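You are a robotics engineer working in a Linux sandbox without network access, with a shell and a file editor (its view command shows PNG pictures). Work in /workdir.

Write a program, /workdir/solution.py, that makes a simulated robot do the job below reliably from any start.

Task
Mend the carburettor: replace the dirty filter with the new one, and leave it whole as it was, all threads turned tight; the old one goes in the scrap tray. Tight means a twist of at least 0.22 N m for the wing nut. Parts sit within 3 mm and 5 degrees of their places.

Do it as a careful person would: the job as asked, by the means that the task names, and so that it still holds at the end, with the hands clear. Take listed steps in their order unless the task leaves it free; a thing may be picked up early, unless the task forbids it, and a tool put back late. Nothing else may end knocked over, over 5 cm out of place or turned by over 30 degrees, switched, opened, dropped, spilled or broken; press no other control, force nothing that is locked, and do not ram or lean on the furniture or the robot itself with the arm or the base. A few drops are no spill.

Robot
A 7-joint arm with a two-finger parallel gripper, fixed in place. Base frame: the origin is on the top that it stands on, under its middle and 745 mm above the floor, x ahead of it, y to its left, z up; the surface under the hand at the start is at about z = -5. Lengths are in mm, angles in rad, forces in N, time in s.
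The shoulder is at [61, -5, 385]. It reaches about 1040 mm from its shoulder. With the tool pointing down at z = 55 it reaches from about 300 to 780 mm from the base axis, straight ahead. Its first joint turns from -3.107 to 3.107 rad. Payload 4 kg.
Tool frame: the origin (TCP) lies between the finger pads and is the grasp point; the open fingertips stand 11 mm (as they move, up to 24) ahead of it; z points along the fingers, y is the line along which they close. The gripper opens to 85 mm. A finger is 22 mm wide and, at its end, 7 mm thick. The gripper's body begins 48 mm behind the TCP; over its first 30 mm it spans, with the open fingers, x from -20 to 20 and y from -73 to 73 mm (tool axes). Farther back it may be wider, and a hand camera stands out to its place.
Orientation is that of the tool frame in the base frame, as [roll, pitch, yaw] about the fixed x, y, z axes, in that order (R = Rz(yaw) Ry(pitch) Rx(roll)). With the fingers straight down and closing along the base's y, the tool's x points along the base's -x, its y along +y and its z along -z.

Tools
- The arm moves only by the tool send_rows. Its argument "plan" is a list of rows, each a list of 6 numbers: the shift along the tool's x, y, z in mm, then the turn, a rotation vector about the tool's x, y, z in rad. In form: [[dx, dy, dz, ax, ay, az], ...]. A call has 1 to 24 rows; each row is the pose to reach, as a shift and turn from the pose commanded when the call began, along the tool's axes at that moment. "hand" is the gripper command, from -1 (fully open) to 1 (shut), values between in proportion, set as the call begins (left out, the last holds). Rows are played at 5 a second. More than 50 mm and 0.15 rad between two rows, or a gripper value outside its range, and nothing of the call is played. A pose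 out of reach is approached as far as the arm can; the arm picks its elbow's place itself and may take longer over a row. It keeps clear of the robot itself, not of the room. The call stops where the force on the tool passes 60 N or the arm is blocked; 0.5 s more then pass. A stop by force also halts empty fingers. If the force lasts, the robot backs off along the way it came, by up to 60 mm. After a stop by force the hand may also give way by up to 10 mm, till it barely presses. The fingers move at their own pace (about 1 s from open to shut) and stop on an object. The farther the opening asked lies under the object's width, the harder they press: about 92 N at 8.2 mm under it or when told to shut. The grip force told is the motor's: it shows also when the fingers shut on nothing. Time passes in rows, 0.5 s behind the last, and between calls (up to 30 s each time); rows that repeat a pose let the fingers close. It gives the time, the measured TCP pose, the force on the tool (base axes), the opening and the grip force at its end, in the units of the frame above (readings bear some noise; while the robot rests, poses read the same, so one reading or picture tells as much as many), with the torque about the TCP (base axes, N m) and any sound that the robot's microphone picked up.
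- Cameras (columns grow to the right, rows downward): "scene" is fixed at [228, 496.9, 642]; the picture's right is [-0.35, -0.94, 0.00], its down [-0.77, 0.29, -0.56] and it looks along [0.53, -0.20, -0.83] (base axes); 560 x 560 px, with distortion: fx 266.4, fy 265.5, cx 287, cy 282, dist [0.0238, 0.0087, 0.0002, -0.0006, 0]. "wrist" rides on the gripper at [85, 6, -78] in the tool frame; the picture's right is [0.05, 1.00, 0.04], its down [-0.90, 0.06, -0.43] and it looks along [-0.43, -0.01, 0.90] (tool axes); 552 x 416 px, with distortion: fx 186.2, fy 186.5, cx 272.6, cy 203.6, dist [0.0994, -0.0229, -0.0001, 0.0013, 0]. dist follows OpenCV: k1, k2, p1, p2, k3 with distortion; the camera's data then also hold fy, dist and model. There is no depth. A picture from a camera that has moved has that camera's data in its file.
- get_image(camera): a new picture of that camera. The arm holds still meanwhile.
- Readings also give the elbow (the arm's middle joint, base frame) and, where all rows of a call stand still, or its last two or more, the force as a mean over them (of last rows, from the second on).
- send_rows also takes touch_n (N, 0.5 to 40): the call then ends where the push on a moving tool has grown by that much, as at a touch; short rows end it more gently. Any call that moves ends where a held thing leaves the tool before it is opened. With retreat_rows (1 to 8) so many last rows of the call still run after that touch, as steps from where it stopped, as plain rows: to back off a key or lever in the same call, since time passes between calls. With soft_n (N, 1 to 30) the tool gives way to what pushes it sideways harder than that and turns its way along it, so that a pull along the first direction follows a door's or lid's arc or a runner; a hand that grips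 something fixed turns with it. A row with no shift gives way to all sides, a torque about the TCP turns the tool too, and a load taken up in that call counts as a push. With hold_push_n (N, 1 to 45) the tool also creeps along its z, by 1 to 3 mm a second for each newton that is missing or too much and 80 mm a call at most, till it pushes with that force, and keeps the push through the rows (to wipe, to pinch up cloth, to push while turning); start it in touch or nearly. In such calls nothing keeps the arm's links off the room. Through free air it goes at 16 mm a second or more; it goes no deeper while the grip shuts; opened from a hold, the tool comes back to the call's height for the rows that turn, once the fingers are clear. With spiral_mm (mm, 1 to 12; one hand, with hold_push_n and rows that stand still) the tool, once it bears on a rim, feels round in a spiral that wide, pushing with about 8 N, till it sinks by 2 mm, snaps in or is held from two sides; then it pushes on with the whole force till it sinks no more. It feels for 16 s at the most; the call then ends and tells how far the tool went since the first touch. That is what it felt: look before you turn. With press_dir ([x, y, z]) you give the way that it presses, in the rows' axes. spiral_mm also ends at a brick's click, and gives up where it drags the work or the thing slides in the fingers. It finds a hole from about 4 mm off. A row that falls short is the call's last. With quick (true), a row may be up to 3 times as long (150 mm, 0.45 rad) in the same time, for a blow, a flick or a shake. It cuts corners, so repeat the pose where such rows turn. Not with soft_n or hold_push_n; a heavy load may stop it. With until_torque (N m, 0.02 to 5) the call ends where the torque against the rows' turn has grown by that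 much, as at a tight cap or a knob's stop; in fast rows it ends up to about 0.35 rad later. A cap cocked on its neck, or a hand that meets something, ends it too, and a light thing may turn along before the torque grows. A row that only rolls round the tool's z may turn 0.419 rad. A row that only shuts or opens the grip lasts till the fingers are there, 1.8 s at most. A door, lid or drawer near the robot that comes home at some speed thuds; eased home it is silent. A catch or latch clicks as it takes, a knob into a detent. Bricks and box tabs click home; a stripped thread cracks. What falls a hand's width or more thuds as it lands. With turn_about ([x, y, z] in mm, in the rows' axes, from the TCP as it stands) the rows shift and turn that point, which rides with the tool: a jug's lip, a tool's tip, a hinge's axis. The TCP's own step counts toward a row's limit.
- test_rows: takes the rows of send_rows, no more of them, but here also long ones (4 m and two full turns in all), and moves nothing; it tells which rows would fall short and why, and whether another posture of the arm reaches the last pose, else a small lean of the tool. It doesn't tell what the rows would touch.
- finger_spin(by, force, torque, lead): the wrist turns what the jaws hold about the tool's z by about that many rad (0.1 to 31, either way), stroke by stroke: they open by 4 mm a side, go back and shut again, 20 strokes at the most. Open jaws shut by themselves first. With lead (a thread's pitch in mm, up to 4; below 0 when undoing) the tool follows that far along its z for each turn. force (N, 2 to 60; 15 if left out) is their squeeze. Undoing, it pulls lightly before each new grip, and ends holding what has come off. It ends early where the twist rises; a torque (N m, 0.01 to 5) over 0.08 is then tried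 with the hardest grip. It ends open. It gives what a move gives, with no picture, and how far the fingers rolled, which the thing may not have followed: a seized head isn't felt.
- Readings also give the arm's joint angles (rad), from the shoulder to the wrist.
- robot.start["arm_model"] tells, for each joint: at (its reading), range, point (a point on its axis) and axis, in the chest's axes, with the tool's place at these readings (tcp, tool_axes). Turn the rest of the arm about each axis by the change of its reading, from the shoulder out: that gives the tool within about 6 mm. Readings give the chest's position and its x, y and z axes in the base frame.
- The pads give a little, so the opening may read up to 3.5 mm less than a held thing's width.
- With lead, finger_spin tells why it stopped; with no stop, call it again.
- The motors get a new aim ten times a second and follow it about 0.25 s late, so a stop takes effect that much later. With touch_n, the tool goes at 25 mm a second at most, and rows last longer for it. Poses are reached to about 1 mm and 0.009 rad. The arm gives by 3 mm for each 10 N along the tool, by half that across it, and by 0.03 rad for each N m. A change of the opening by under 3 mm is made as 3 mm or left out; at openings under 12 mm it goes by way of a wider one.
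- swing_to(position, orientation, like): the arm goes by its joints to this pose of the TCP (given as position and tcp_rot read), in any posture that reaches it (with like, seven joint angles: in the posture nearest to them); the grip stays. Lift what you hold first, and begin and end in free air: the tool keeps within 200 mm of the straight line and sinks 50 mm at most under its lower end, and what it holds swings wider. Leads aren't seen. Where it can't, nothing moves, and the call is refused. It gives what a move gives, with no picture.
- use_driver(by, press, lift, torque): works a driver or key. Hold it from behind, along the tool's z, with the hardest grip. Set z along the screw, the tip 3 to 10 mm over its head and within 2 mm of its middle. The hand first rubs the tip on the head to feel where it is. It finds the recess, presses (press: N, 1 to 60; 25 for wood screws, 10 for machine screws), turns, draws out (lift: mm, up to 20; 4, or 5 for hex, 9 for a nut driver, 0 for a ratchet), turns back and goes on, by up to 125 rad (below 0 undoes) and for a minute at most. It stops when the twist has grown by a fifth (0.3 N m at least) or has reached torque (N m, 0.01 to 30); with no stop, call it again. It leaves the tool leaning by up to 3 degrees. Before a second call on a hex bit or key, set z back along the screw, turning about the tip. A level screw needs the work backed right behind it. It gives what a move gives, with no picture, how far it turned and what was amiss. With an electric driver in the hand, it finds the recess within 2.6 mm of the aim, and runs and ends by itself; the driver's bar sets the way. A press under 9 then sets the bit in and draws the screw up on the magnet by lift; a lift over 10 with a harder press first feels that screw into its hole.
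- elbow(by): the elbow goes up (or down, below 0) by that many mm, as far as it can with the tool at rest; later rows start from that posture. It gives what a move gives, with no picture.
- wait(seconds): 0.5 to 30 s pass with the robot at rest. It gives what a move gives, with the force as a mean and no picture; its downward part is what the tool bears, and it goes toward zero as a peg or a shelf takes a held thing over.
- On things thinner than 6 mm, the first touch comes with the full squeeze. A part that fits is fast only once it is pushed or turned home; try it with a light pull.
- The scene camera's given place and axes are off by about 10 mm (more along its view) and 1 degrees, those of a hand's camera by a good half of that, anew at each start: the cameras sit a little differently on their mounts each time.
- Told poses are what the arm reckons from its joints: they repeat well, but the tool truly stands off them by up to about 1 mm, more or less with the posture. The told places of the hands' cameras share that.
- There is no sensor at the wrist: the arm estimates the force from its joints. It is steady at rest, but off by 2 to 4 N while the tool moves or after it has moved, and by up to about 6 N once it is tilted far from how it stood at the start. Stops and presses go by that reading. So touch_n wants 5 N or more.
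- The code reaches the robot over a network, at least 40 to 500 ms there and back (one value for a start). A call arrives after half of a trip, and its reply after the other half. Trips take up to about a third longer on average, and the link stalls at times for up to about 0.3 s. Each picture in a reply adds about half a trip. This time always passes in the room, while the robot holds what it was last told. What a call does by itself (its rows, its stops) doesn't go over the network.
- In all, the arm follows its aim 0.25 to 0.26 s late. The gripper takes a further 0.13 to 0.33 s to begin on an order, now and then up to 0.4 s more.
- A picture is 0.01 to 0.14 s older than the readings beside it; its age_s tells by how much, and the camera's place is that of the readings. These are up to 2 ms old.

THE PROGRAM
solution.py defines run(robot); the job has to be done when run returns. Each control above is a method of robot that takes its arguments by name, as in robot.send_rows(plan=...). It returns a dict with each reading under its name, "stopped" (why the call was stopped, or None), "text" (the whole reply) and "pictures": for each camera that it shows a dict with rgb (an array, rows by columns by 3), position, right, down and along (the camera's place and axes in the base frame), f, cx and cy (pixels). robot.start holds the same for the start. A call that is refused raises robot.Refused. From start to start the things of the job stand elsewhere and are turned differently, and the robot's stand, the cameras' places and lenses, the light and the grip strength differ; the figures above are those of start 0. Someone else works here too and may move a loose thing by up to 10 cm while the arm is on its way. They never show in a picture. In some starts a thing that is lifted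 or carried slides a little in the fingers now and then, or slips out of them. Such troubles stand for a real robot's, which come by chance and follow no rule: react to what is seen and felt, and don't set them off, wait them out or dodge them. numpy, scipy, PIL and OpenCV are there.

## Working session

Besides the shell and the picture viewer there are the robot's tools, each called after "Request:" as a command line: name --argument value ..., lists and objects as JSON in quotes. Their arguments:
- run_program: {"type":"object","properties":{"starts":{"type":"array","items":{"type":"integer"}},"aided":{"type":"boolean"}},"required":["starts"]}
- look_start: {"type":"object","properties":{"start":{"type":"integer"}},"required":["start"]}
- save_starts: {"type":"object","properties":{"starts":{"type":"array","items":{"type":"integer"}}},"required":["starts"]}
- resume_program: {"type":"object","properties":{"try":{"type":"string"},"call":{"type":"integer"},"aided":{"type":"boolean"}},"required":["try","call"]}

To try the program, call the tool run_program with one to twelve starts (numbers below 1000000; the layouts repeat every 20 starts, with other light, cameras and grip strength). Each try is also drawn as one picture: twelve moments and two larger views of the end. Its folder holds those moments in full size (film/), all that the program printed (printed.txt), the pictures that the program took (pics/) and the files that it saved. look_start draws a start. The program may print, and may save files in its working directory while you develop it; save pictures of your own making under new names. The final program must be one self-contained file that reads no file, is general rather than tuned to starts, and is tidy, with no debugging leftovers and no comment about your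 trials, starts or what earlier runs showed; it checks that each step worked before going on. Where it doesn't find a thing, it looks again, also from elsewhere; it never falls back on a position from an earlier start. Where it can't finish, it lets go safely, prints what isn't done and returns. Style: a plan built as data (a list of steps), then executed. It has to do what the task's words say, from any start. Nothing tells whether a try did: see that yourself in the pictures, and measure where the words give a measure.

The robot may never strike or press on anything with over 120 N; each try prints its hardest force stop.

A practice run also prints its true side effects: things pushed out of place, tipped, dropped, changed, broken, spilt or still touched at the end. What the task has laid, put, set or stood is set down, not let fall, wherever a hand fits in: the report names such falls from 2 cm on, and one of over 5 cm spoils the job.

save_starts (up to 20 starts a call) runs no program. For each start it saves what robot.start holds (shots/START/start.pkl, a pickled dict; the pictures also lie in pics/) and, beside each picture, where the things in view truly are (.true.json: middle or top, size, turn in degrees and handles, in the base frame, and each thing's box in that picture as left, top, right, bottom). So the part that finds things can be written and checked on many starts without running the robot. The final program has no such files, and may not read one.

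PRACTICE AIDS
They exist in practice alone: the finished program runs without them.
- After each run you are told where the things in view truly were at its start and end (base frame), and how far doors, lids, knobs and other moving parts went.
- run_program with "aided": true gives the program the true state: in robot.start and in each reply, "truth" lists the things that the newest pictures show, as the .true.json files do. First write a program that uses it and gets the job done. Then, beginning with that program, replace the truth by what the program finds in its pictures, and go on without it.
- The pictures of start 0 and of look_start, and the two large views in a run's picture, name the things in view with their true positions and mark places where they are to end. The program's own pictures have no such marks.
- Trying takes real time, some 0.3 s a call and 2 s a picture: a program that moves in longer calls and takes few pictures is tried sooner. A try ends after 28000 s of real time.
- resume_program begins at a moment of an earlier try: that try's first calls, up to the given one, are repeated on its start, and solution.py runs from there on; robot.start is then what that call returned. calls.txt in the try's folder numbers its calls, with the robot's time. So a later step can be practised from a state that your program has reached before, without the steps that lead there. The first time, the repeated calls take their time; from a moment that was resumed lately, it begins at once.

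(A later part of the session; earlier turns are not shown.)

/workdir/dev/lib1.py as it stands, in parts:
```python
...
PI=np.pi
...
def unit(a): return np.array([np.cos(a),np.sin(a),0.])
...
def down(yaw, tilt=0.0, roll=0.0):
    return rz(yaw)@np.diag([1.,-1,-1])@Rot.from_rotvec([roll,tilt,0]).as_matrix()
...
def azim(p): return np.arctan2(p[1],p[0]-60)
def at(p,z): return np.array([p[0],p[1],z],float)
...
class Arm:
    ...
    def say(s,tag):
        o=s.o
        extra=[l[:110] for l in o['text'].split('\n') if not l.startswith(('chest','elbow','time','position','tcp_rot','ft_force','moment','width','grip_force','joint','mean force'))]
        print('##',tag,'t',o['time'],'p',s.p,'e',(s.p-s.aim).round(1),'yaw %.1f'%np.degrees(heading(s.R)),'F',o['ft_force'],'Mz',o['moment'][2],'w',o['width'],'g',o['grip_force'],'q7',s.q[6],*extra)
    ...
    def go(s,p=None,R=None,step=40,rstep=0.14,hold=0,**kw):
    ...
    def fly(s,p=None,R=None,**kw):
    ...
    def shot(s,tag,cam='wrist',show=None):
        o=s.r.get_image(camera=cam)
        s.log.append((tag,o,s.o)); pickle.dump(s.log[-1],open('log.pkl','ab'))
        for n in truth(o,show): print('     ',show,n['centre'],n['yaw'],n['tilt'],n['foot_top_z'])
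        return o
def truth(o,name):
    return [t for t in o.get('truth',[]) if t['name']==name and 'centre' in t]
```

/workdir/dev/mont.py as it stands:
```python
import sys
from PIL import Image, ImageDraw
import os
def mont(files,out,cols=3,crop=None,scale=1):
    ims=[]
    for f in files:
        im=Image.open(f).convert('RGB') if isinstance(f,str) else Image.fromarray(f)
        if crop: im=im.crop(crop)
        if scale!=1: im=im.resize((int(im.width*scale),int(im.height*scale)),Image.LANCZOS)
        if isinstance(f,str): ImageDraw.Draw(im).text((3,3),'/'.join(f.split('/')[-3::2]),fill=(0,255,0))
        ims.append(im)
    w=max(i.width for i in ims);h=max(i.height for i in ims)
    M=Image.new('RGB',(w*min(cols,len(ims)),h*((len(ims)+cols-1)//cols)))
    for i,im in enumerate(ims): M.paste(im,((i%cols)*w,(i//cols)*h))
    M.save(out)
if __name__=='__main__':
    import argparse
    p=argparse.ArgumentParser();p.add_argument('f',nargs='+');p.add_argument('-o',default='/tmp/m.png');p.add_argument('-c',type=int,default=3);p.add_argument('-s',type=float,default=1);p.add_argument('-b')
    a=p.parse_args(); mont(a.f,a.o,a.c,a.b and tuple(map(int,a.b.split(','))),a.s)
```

```bash
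cd /workdir; head -32 runs/009_start0/printed.txt | cut -c1-200
```

```text
## at t 2.8 p [617.3 207.5 139.2] e [0.3 0.5 0.2] yaw -154.9 F [-0.2, -1.2, 0.8] Mz 0.02 w 44.3 g 0.0 q7 2.923
## turn0 t 8.3 p [616.3 207.7 139.1] e [-0.7  0.7 -0.4] yaw -121.7 F [-0.1, 4.5, 0.4] Mz -0.13 w 13.7 g 91.6 q7 3.056 out of reach, approached as far as the arm can: row 3 (row 3: joint 7 at its end (
## turn1 t 18.7 p [616.9 208.  139. ] e [-0.1  1.  -1. ] yaw -121.5 F [1.2, 3.4, 0.0] Mz 0.0 w 13.7 g 91.5 q7 3.067
## turn2 t 28.2 p [616.8 207.9 139.9] e [-0.2  0.9 -0.6] yaw -121.9 F [-0.4, 3.6, 0.7] Mz -0.1 w 13.7 g 91.4 q7 3.063
## turn3 t 37.7 p [616.8 208.1 140.4] e [-0.2  1.1 -0.6] yaw -121.6 F [-0.8, 5.5, 1.2] Mz -0.03 w 13.7 g 91.8 q7 3.067
## turn4 t 47.0 p [616.5 207.6 140.6] e [-0.5  0.6 -0.9] yaw -121.8 F [-3.0, 4.7, 1.8] Mz -0.03 w 13.7 g 91.7 q7 3.065
## turn5 t 55.7 p [616.7 207.8 141.2] e [-0.3  0.8 -0.8] yaw -121.9 F [-2.2, 6.1, 1.0] Mz -0.19 w 13.7 g 91.3 q7 3.063
## turn6 t 64.4 p [616.6 207.5 141.7] e [-0.4  0.5 -0.8] yaw -121.7 F [-3.0, 4.3, 1.4] Mz -0.15 w 13.7 g 91.6 q7 3.065
## turn7 t 73.4 p [616.4 207.5 142.2] e [-0.6  0.5 -0.8] yaw -121.6 F [-1.0, 4.8, 1.0] Mz -0.15 w 13.7 g 91.7 q7 3.065
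## turn8 t 82.8 p [616.4 207.7 142.6] e [-0.6  0.7 -0.9] yaw -121.7 F [-3.4, 5.5, 1.2] Mz -0.18 w 13.3 g 91.4 q7 3.061
## turn9 t 92.0 p [616.7 207.8 143.2] e [-0.3  0.8 -0.8] yaw -121.6 F [-2.3, 6.5, 0.8] Mz -0.03 w 13.3 g 91.5 q7 3.065
## turn10 t 100.9 p [616.5 207.7 143.4] e [-0.5  0.7 -1.1] yaw -121.7 F [-3.5, 4.2, 1.3] Mz -0.1 w 13.3 g 91.7 q7 3.06
## pull t 102.4 p [616.4 207.7 143.4] e [-0.6  0.7  0. ] yaw -121.4 F [-4.3, 2.9, 1.1] Mz -0.1 w 13.3 g 91.7 q7 3.06 stopped in row 4: the force on the tool changed by as much as was asked; the comman
## turn11 t 112.1 p [616.6 207.9 145.4] e [-0.4  0.9  0.4] yaw -121.8 F [-3.5, 4.9, 1.0] Mz -0.12 w 13.3 g 91.7 q7 3.067
## pull t 113.7 p [616.6 207.8 145.4] e [-0.4  0.8  0. ] yaw -121.6 F [-3.8, 3.8, 1.3] Mz -0.16 w 13.3 g 92.5 q7 3.065 stopped in row 4: the force on the tool changed by as much as was asked; the comm
## turn12 t 123.7 p [616.5 207.4 145.3] e [-0.5  0.4 -0.2] yaw -121.8 F [-0.6, 5.3, 0.3] Mz -0.16 w 13.3 g 91.5 q7 3.065
## pull t 125.2 p [616.4 207.4 145.3] e [-0.6  0.4  0. ] yaw -121.6 F [-1.0, 3.1, 0.1] Mz -0.22 w 13.3 g 91.4 q7 3.067 stopped in row 4: the force on the tool changed by as much as was asked; the comm
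## turn13 t 135.0 p [616.7 207.2 147.2] e [-0.3  0.2  1.2] yaw -121.8 F [0.0, 5.0, 1.1] Mz -0.12 w 13.0 g 91.9 q7 3.065
## pull t 136.4 p [616.4 205.7 153.7] e [-0.6 -1.3 -0.3] yaw -121.9 F [-0.2, 0.0, 0.2] Mz -0.04 w 13.0 g 91.8 q7 3.058
      wing nut [617.0, 205.0, 137.0] -104.0 0 [128.0, 145.0]
      wing nut [542.0, 295.0, 122.0] 130.0 0 [113.0, 130.0]
   fix [-0.9 -3.8 -0.4] [    5.19    -1.85 -2572.02]
      wing nut [426.0, 266.0, 18.0] 60.0 1 [9.0, 27.0]
      wing nut [542.0, 295.0, 122.0] 130.0 0 [113.0, 130.0]
## down t 151.7 p [424.7 265.4  19.8] e [-0.3  0.8  0. ] yaw 40.0 F [0.0, -0.4, 2.8] Mz 0.0 w 13.0 g 91.8 q7 -1.052 stopped in row 10: the force on the tool changed by as much as was asked; the comman
      wing nut [426.0, 265.0, 3.0] 59.0 0 [-5.0, 12.0]
      wing nut [542.0, 295.0, 122.0] 130.0 0 [113.0, 130.0]
      wing nut [426.0, 265.0, 3.0] 59.0 0 [-5.0, 12.0]
      wing nut [542.0, 295.0, 122.0] 130.0 0 [113.0, 130.0]
   fix [ 0.07  0.94 -0.2 ] [ 1.31 -6.21  5.08]
   fix [-23.32  28.56  -0.2 ] [ -7.48 -55.51 145.8 ]
   fix [ 3.97 -2.96  0.5 ] [ 18.1   18.69 -25.92]
```

```bash
cd /workdir && sed -n 33,62p runs/009_start0/printed.txt | cut -c1-170; P=runs/009_start0/pics; python3 dev/mont.py $(ls $P/*_wrist.png | tail -9) -c 3 
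```

```text
   fix [ 1.2 -1.4  0.2] [ 2.82  4.42 -7.33]
## at t 173.1 p [542.7 295.2 139. ] e [0.7 0.2 0. ] yaw -49.9 F [0.3, -1.9, 1.7] Mz -0.01 w 43.9 g 0.1 q7 -2.049 stops so far: 1, the hardest at 62 N
## turn0 t 178.2 p [541.4 295.7 139.4] e [-0.6  0.7 -0.1] yaw 130.2 F [-0.5, 2.4, 0.8] Mz 0.0 w 13.7 g 91.5 q7 0.941 stops so far: 1, the hardest at 62 N
## turn1 t 186.3 p [541.7 295.6 140.1] e [-0.3  0.6  0.1] yaw 129.9 F [-2.5, 0.6, 0.8] Mz -0.14 w 13.7 g 91.2 q7 1.154 stops so far: 1, the hardest at 62 N
## turn2 t 194.5 p [541.8 295.4 140.4] e [-0.2  0.4 -0.1] yaw 130.0 F [0.2, 0.2, 1.1] Mz 0.11 w 13.7 g 92.0 q7 1.115 stops so far: 1, the hardest at 62 N
## turn3 t 202.5 p [541.6 295.4 140.9] e [-0.4  0.4 -0.1] yaw 130.0 F [0.4, 1.0, 1.9] Mz -0.05 w 13.7 g 92.1 q7 1.162 stops so far: 1, the hardest at 62 N
## turn4 t 210.9 p [541.6 295.6 141.5] e [-0.4  0.6  0. ] yaw 130.2 F [-2.7, -0.1, 2.4] Mz 0.04 w 13.7 g 91.0 q7 1.122 stops so far: 1, the hardest at 62 N
## turn5 t 218.8 p [541.8 295.3 141.8] e [-0.2  0.3 -0.2] yaw 130.2 F [-2.1, 1.6, 1.8] Mz -0.09 w 13.7 g 91.7 q7 1.166 stops so far: 1, the hardest at 62 N
## turn6 t 227.1 p [541.8 295.6 142.6] e [-0.2  0.6  0.1] yaw 129.8 F [1.2, 0.1, 1.3] Mz -0.18 w 13.7 g 91.2 q7 1.126 stops so far: 1, the hardest at 62 N
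## turn7 t 235.0 p [541.6 295.5 143.2] e [-0.4  0.5  0.2] yaw 130.1 F [-1.6, 0.7, 0.4] Mz -0.17 w 13.7 g 91.6 q7 1.159 stops so far: 1, the hardest at 62 N
## turn8 t 243.3 p [541.6 295.5 143.6] e [-0.4  0.5  0.1] yaw 130.2 F [-2.5, 1.5, 2.0] Mz 0.0 w 13.7 g 92.1 q7 1.134 stops so far: 1, the hardest at 62 N
## turn9 t 251.2 p [541.5 295.9 144.3] e [-0.5  0.9  0.3] yaw 130.0 F [-3.2, 0.8, 1.6] Mz -0.08 w 13.3 g 91.4 q7 1.105 stops so far: 1, the hardest at 62 N
## turn10 t 259.1 p [541.6 295.7 144.2] e [-0.4  0.7 -0.3] yaw 129.8 F [0.5, 1.5, 1.7] Mz -0.06 w 13.3 g 91.7 q7 1.115 stops so far: 1, the hardest at 62 N
## pull t 260.6 p [541.7 295.7 144.2] e [-0.3  0.7  0. ] yaw 129.7 F [-0.4, -0.9, 1.2] Mz -0.07 w 13.3 g 91.7 q7 1.117 stops so far: 1, the hardest at 62 N stopped in row
## turn11 t 269.2 p [541.8 295.4 144.6] e [-0.2  0.4 -0.4] yaw 130.3 F [-1.9, 0.6, -1.0] Mz 0.01 w 13.3 g 91.6 q7 1.14 stops so far: 1, the hardest at 62 N
## pull t 270.7 p [541.8 295.4 144.6] e [-0.2  0.4  0. ] yaw 130.4 F [-0.5, -0.5, -0.8] Mz -0.04 w 13.3 g 92.4 q7 1.145 stops so far: 1, the hardest at 62 N stopped in ro
## turn12 t 279.6 p [541.8 295.5 145.2] e [-0.2  0.5 -0.3] yaw 130.2 F [-2.1, -1.2, 0.0] Mz -0.09 w 13.3 g 91.4 q7 1.108 stops so far: 1, the hardest at 62 N
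## pull t 281.0 p [541.8 295.4 145.1] e [-0.2  0.4  0. ] yaw 129.9 F [-0.5, -1.6, 0.0] Mz -0.08 w 13.3 g 91.6 q7 1.107 stops so far: 1, the hardest at 62 N stopped in row
## turn13 t 289.6 p [542.1 295.2 146.7] e [0.1 0.2 0.7] yaw 129.9 F [-2.9, -1.5, 1.0] Mz -0.11 w 13.3 g 91.7 q7 1.119 stops so far: 1, the hardest at 62 N
## pull t 291.0 p [542.4 294.6 154.2] e [ 0.4 -0.4  0.2] yaw 129.9 F [-0.6, -0.8, 0.3] Mz 0.03 w 13.3 g 91.8 q7 1.124 stops so far: 1, the hardest at 62 N
      wing nut [426.0, 265.0, 3.0] 59.0 0 [-5.0, 12.0]
      wing nut [543.0, 294.0, 137.0] 136.0 1 [128.0, 146.0]
      wing nut [426.0, 265.0, 3.0] 59.0 0 [-5.0, 12.0]
      wing nut [387.0, 311.0, 18.0] 60.0 0 [9.0, 27.0]
## down t 299.0 p [386.3 311.2  20.4] e [-0.2  0.7  0. ] yaw 40.0 F [-0.2, -0.9, 1.5] Mz -0.09 w 13.0 g 91.9 q7 -0.696 stops so far: 1, the hardest at 62 N stopped in row
      wing nut [426.0, 265.0, 3.0] 59.0 0 [-5.0, 12.0]
      wing nut [387.0, 311.0, 3.0] 60.0 0 [-5.0, 12.0]
      wing nut [426.0, 265.0, 3.0] 59.0 0 [-5.0, 12.0]
      wing nut [387.0, 311.0, 3.0] 60.0 0 [-5.0, 12.0]
      air cleaner lid [580.0, 250.0, 116.0] 130.0 0 [104.0, 129.0]
```

View /tmp/m.png

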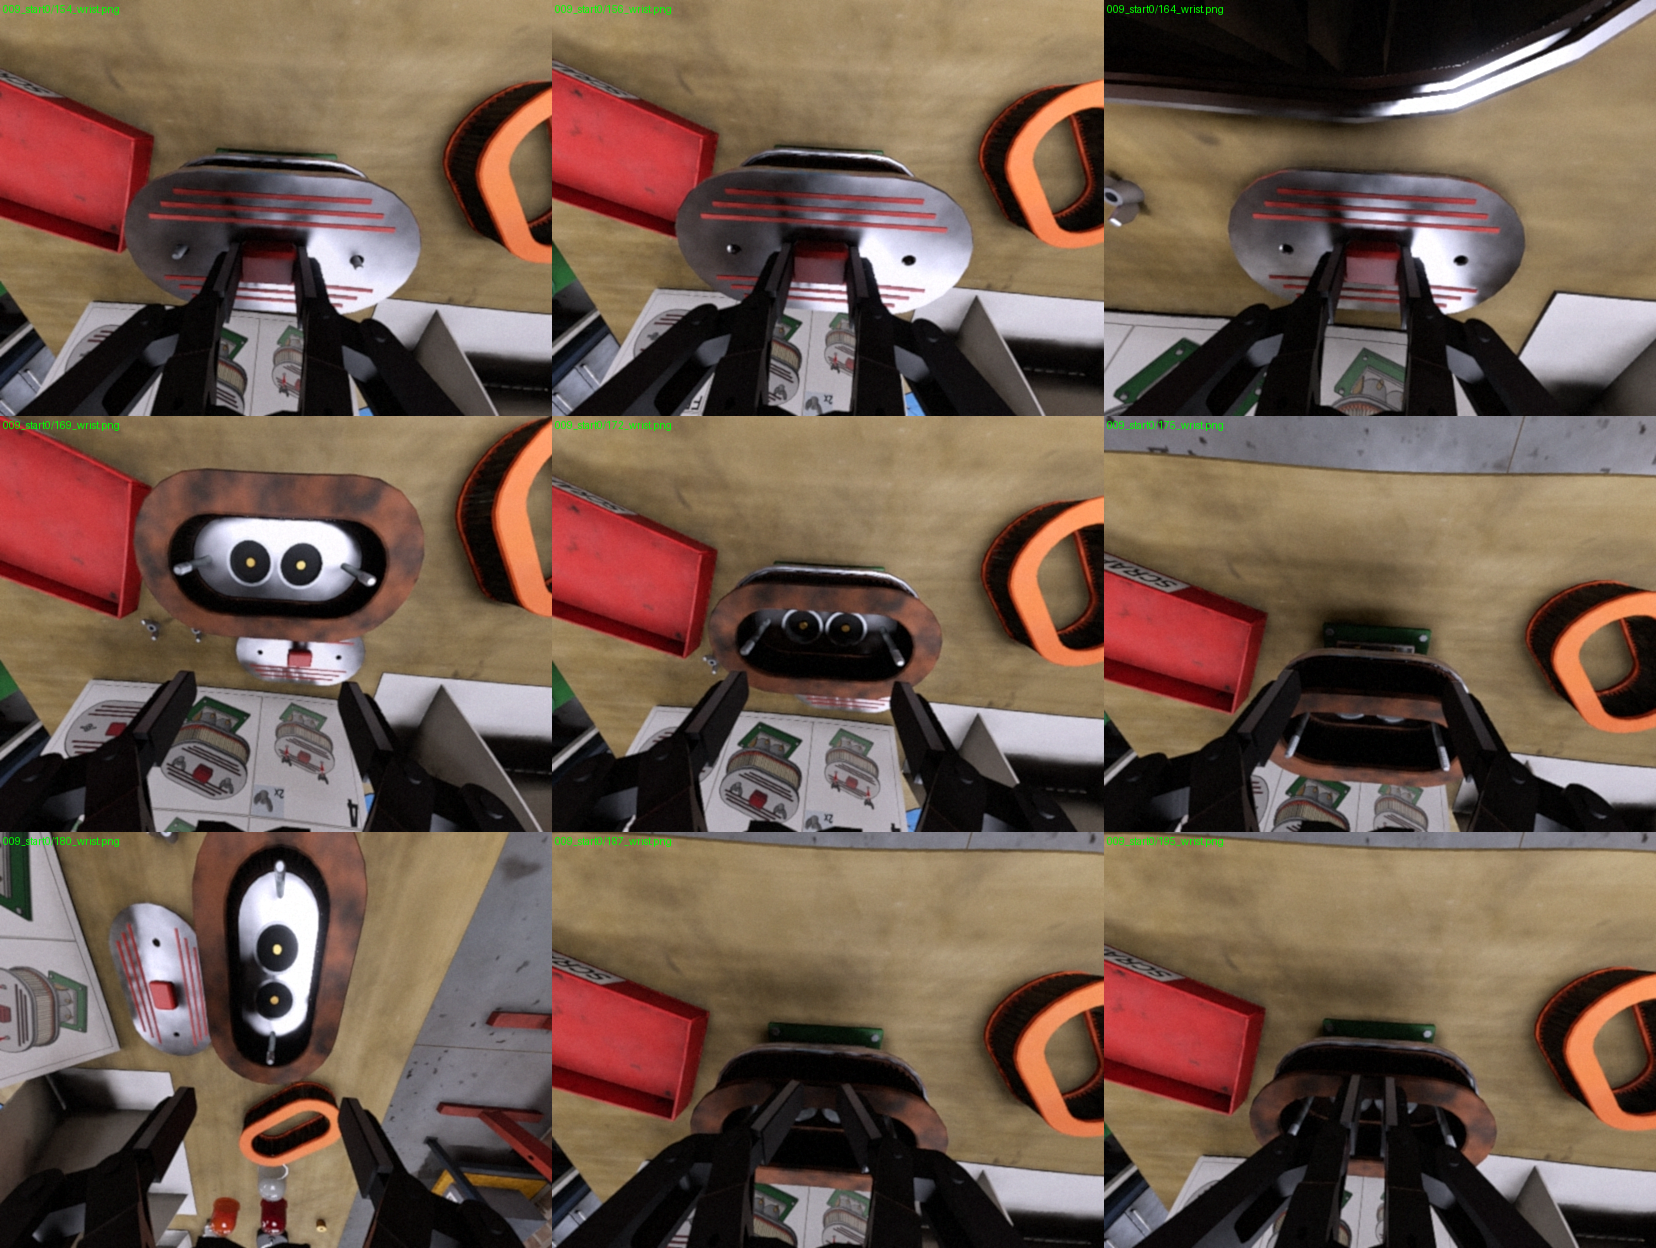

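View /workdir/runs/009_start0/film.png

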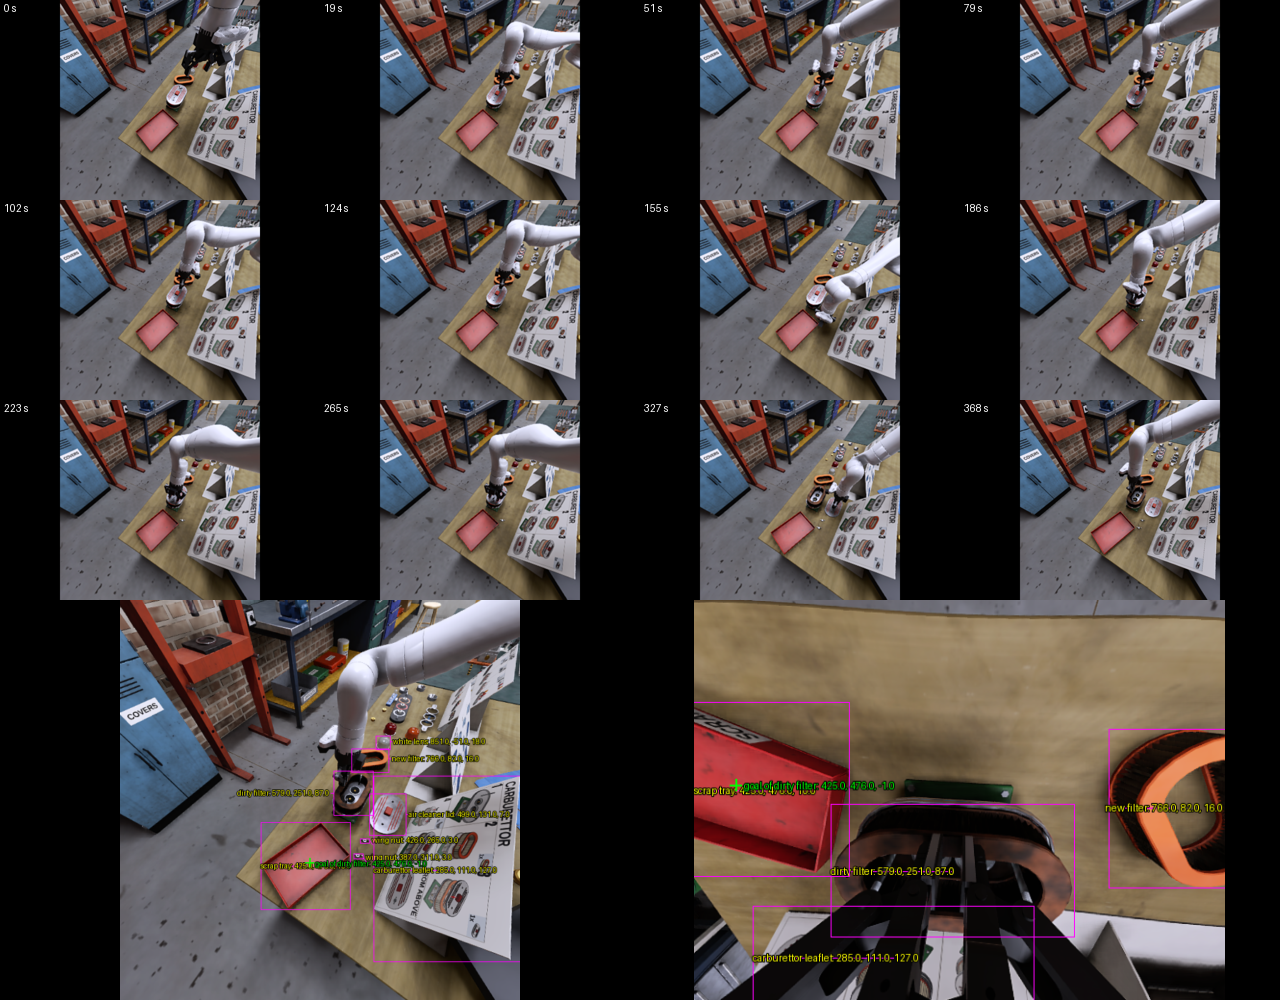

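```bash
cd /workdir && P=runs/009_start0/pics; python3 dev/mont.py $(ls $P/*_wrist.png | sed -n '3,6p;10,11p') -c 3; ls runs/009_start0/film 
```

```text
00_0s.png
01_19s.png
02_51s.png
03_79s.png
04_102s.png
05_124s.png
06_155s.png
07_186s.png
08_223s.png
09_265s.png
10_327s.png
11_368s.png
```

View /tmp/m.png

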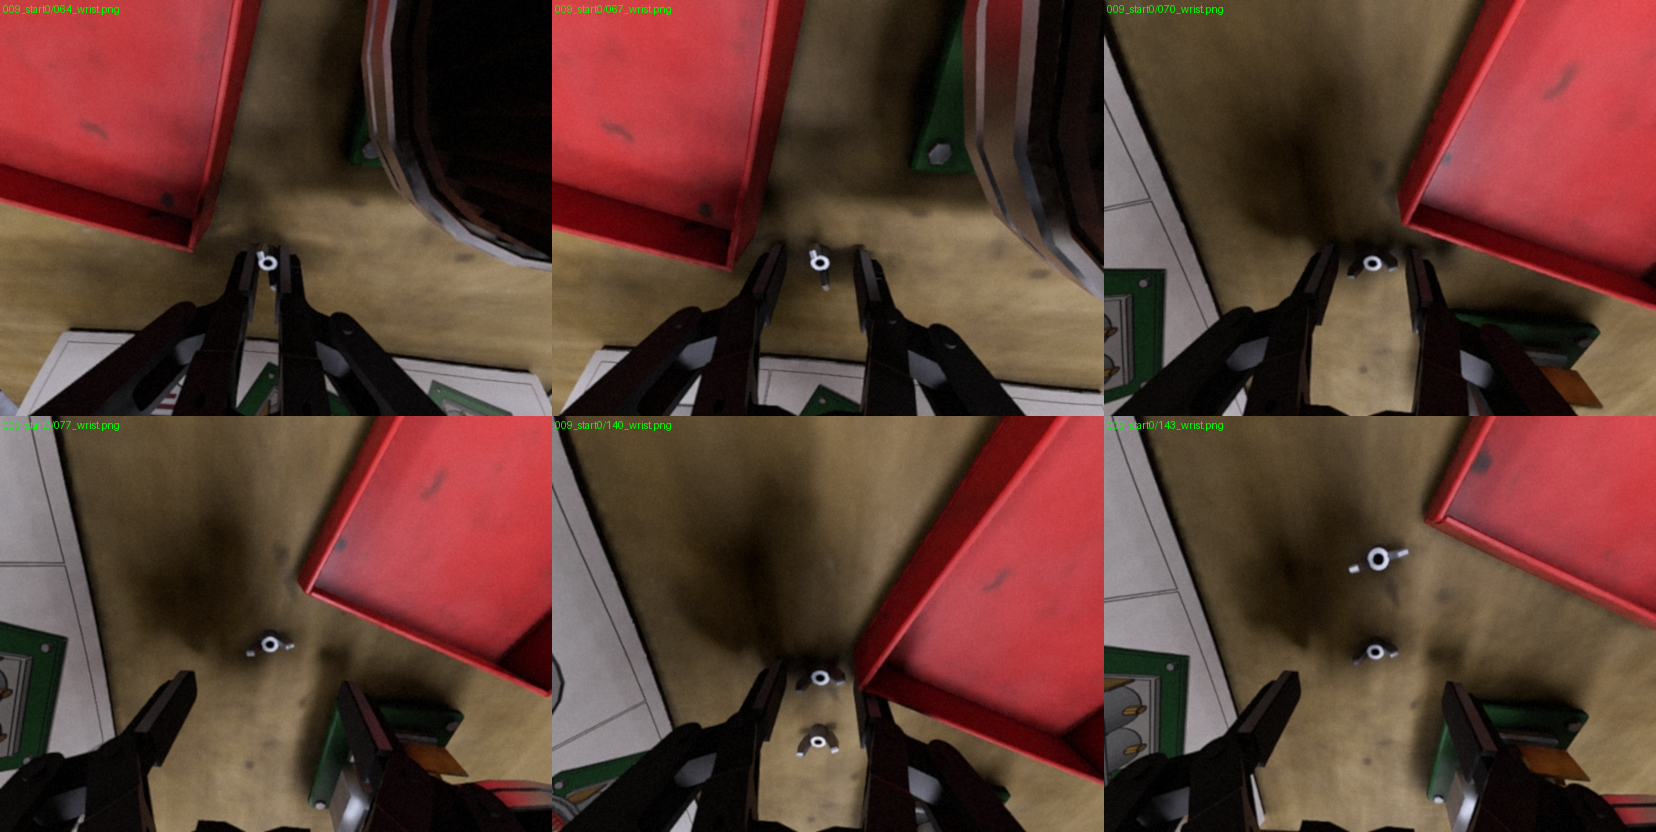

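```bash
cd /workdir && cat > dev/e9.py <<'E'
def run(robot):
    a=Arm(robot); S=robot.start
    w=S['pictures']['wrist']; cam=a.R.T@(w['position']-a.p)
    lid=truth(S,'air cleaner lid')[0]; c=np.array(lid['centre']); ly=np.radians(lid['yaw']); out=ly-PI/2
    az=azim(a.p)
    a.go(at(a.p,max(a.p[2],350)))
    def sv(az,r=540,z=350,tilt=0.2):
        a.go(at(unit(az)*r+[60,0,0],z),down(az,tilt),hold=1); a.say('sv'); print(a.q,a.o['elbow']); a.shot('survey')
    sv(az)
    for d in (-0.4,0,0.4): sv(azim(c)+d)
    top=lid['foot_top_z'][1]-16
    def view(p,y,h,tag):
        R=down(y); a.go(at(p,top+h)-R@cam,R,hold=1); a.say(tag); a.shot(tag)
    view(c+unit(out)*50,out,230,'cal')
    view(c+unit(ly)*60,out+1.5,135,'cal')
    view(c+unit(ly)*70+unit(out)*45,out+0.5,135,'cal')
    view(c-unit(ly)*70+unit(out)*45,out-0.5,135,'cal')
    view(c-unit(ly)*60,out-1.5,135,'cal')
    view(c+unit(out-2.4)*50,out-2.4,145,'cal')
    view(c+unit(out+2.4)*50,out+2.4,145,'cal')
    a.fly(at(c,top+55),down(out),width=14)
    a.go(at(c,top+30),step=2,touch_n=6); a.say('touch'); a.shot('touch'); print('TOUCH',a.p[2]-lid['foot_top_z'][1])
    a.go(at(c,top+80),width=85); print(a.q)
    sc=S['pictures']['scene']['position']
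    if sc[1]<0:
        a.go(at(c,330)); a.go(at(c,330),down(PI/2,-1.1)); a.say('look'); a.shot('cam')
E
cat dev/lib1.py dev/e9.py > solution.py
```

```text
(no output)
```

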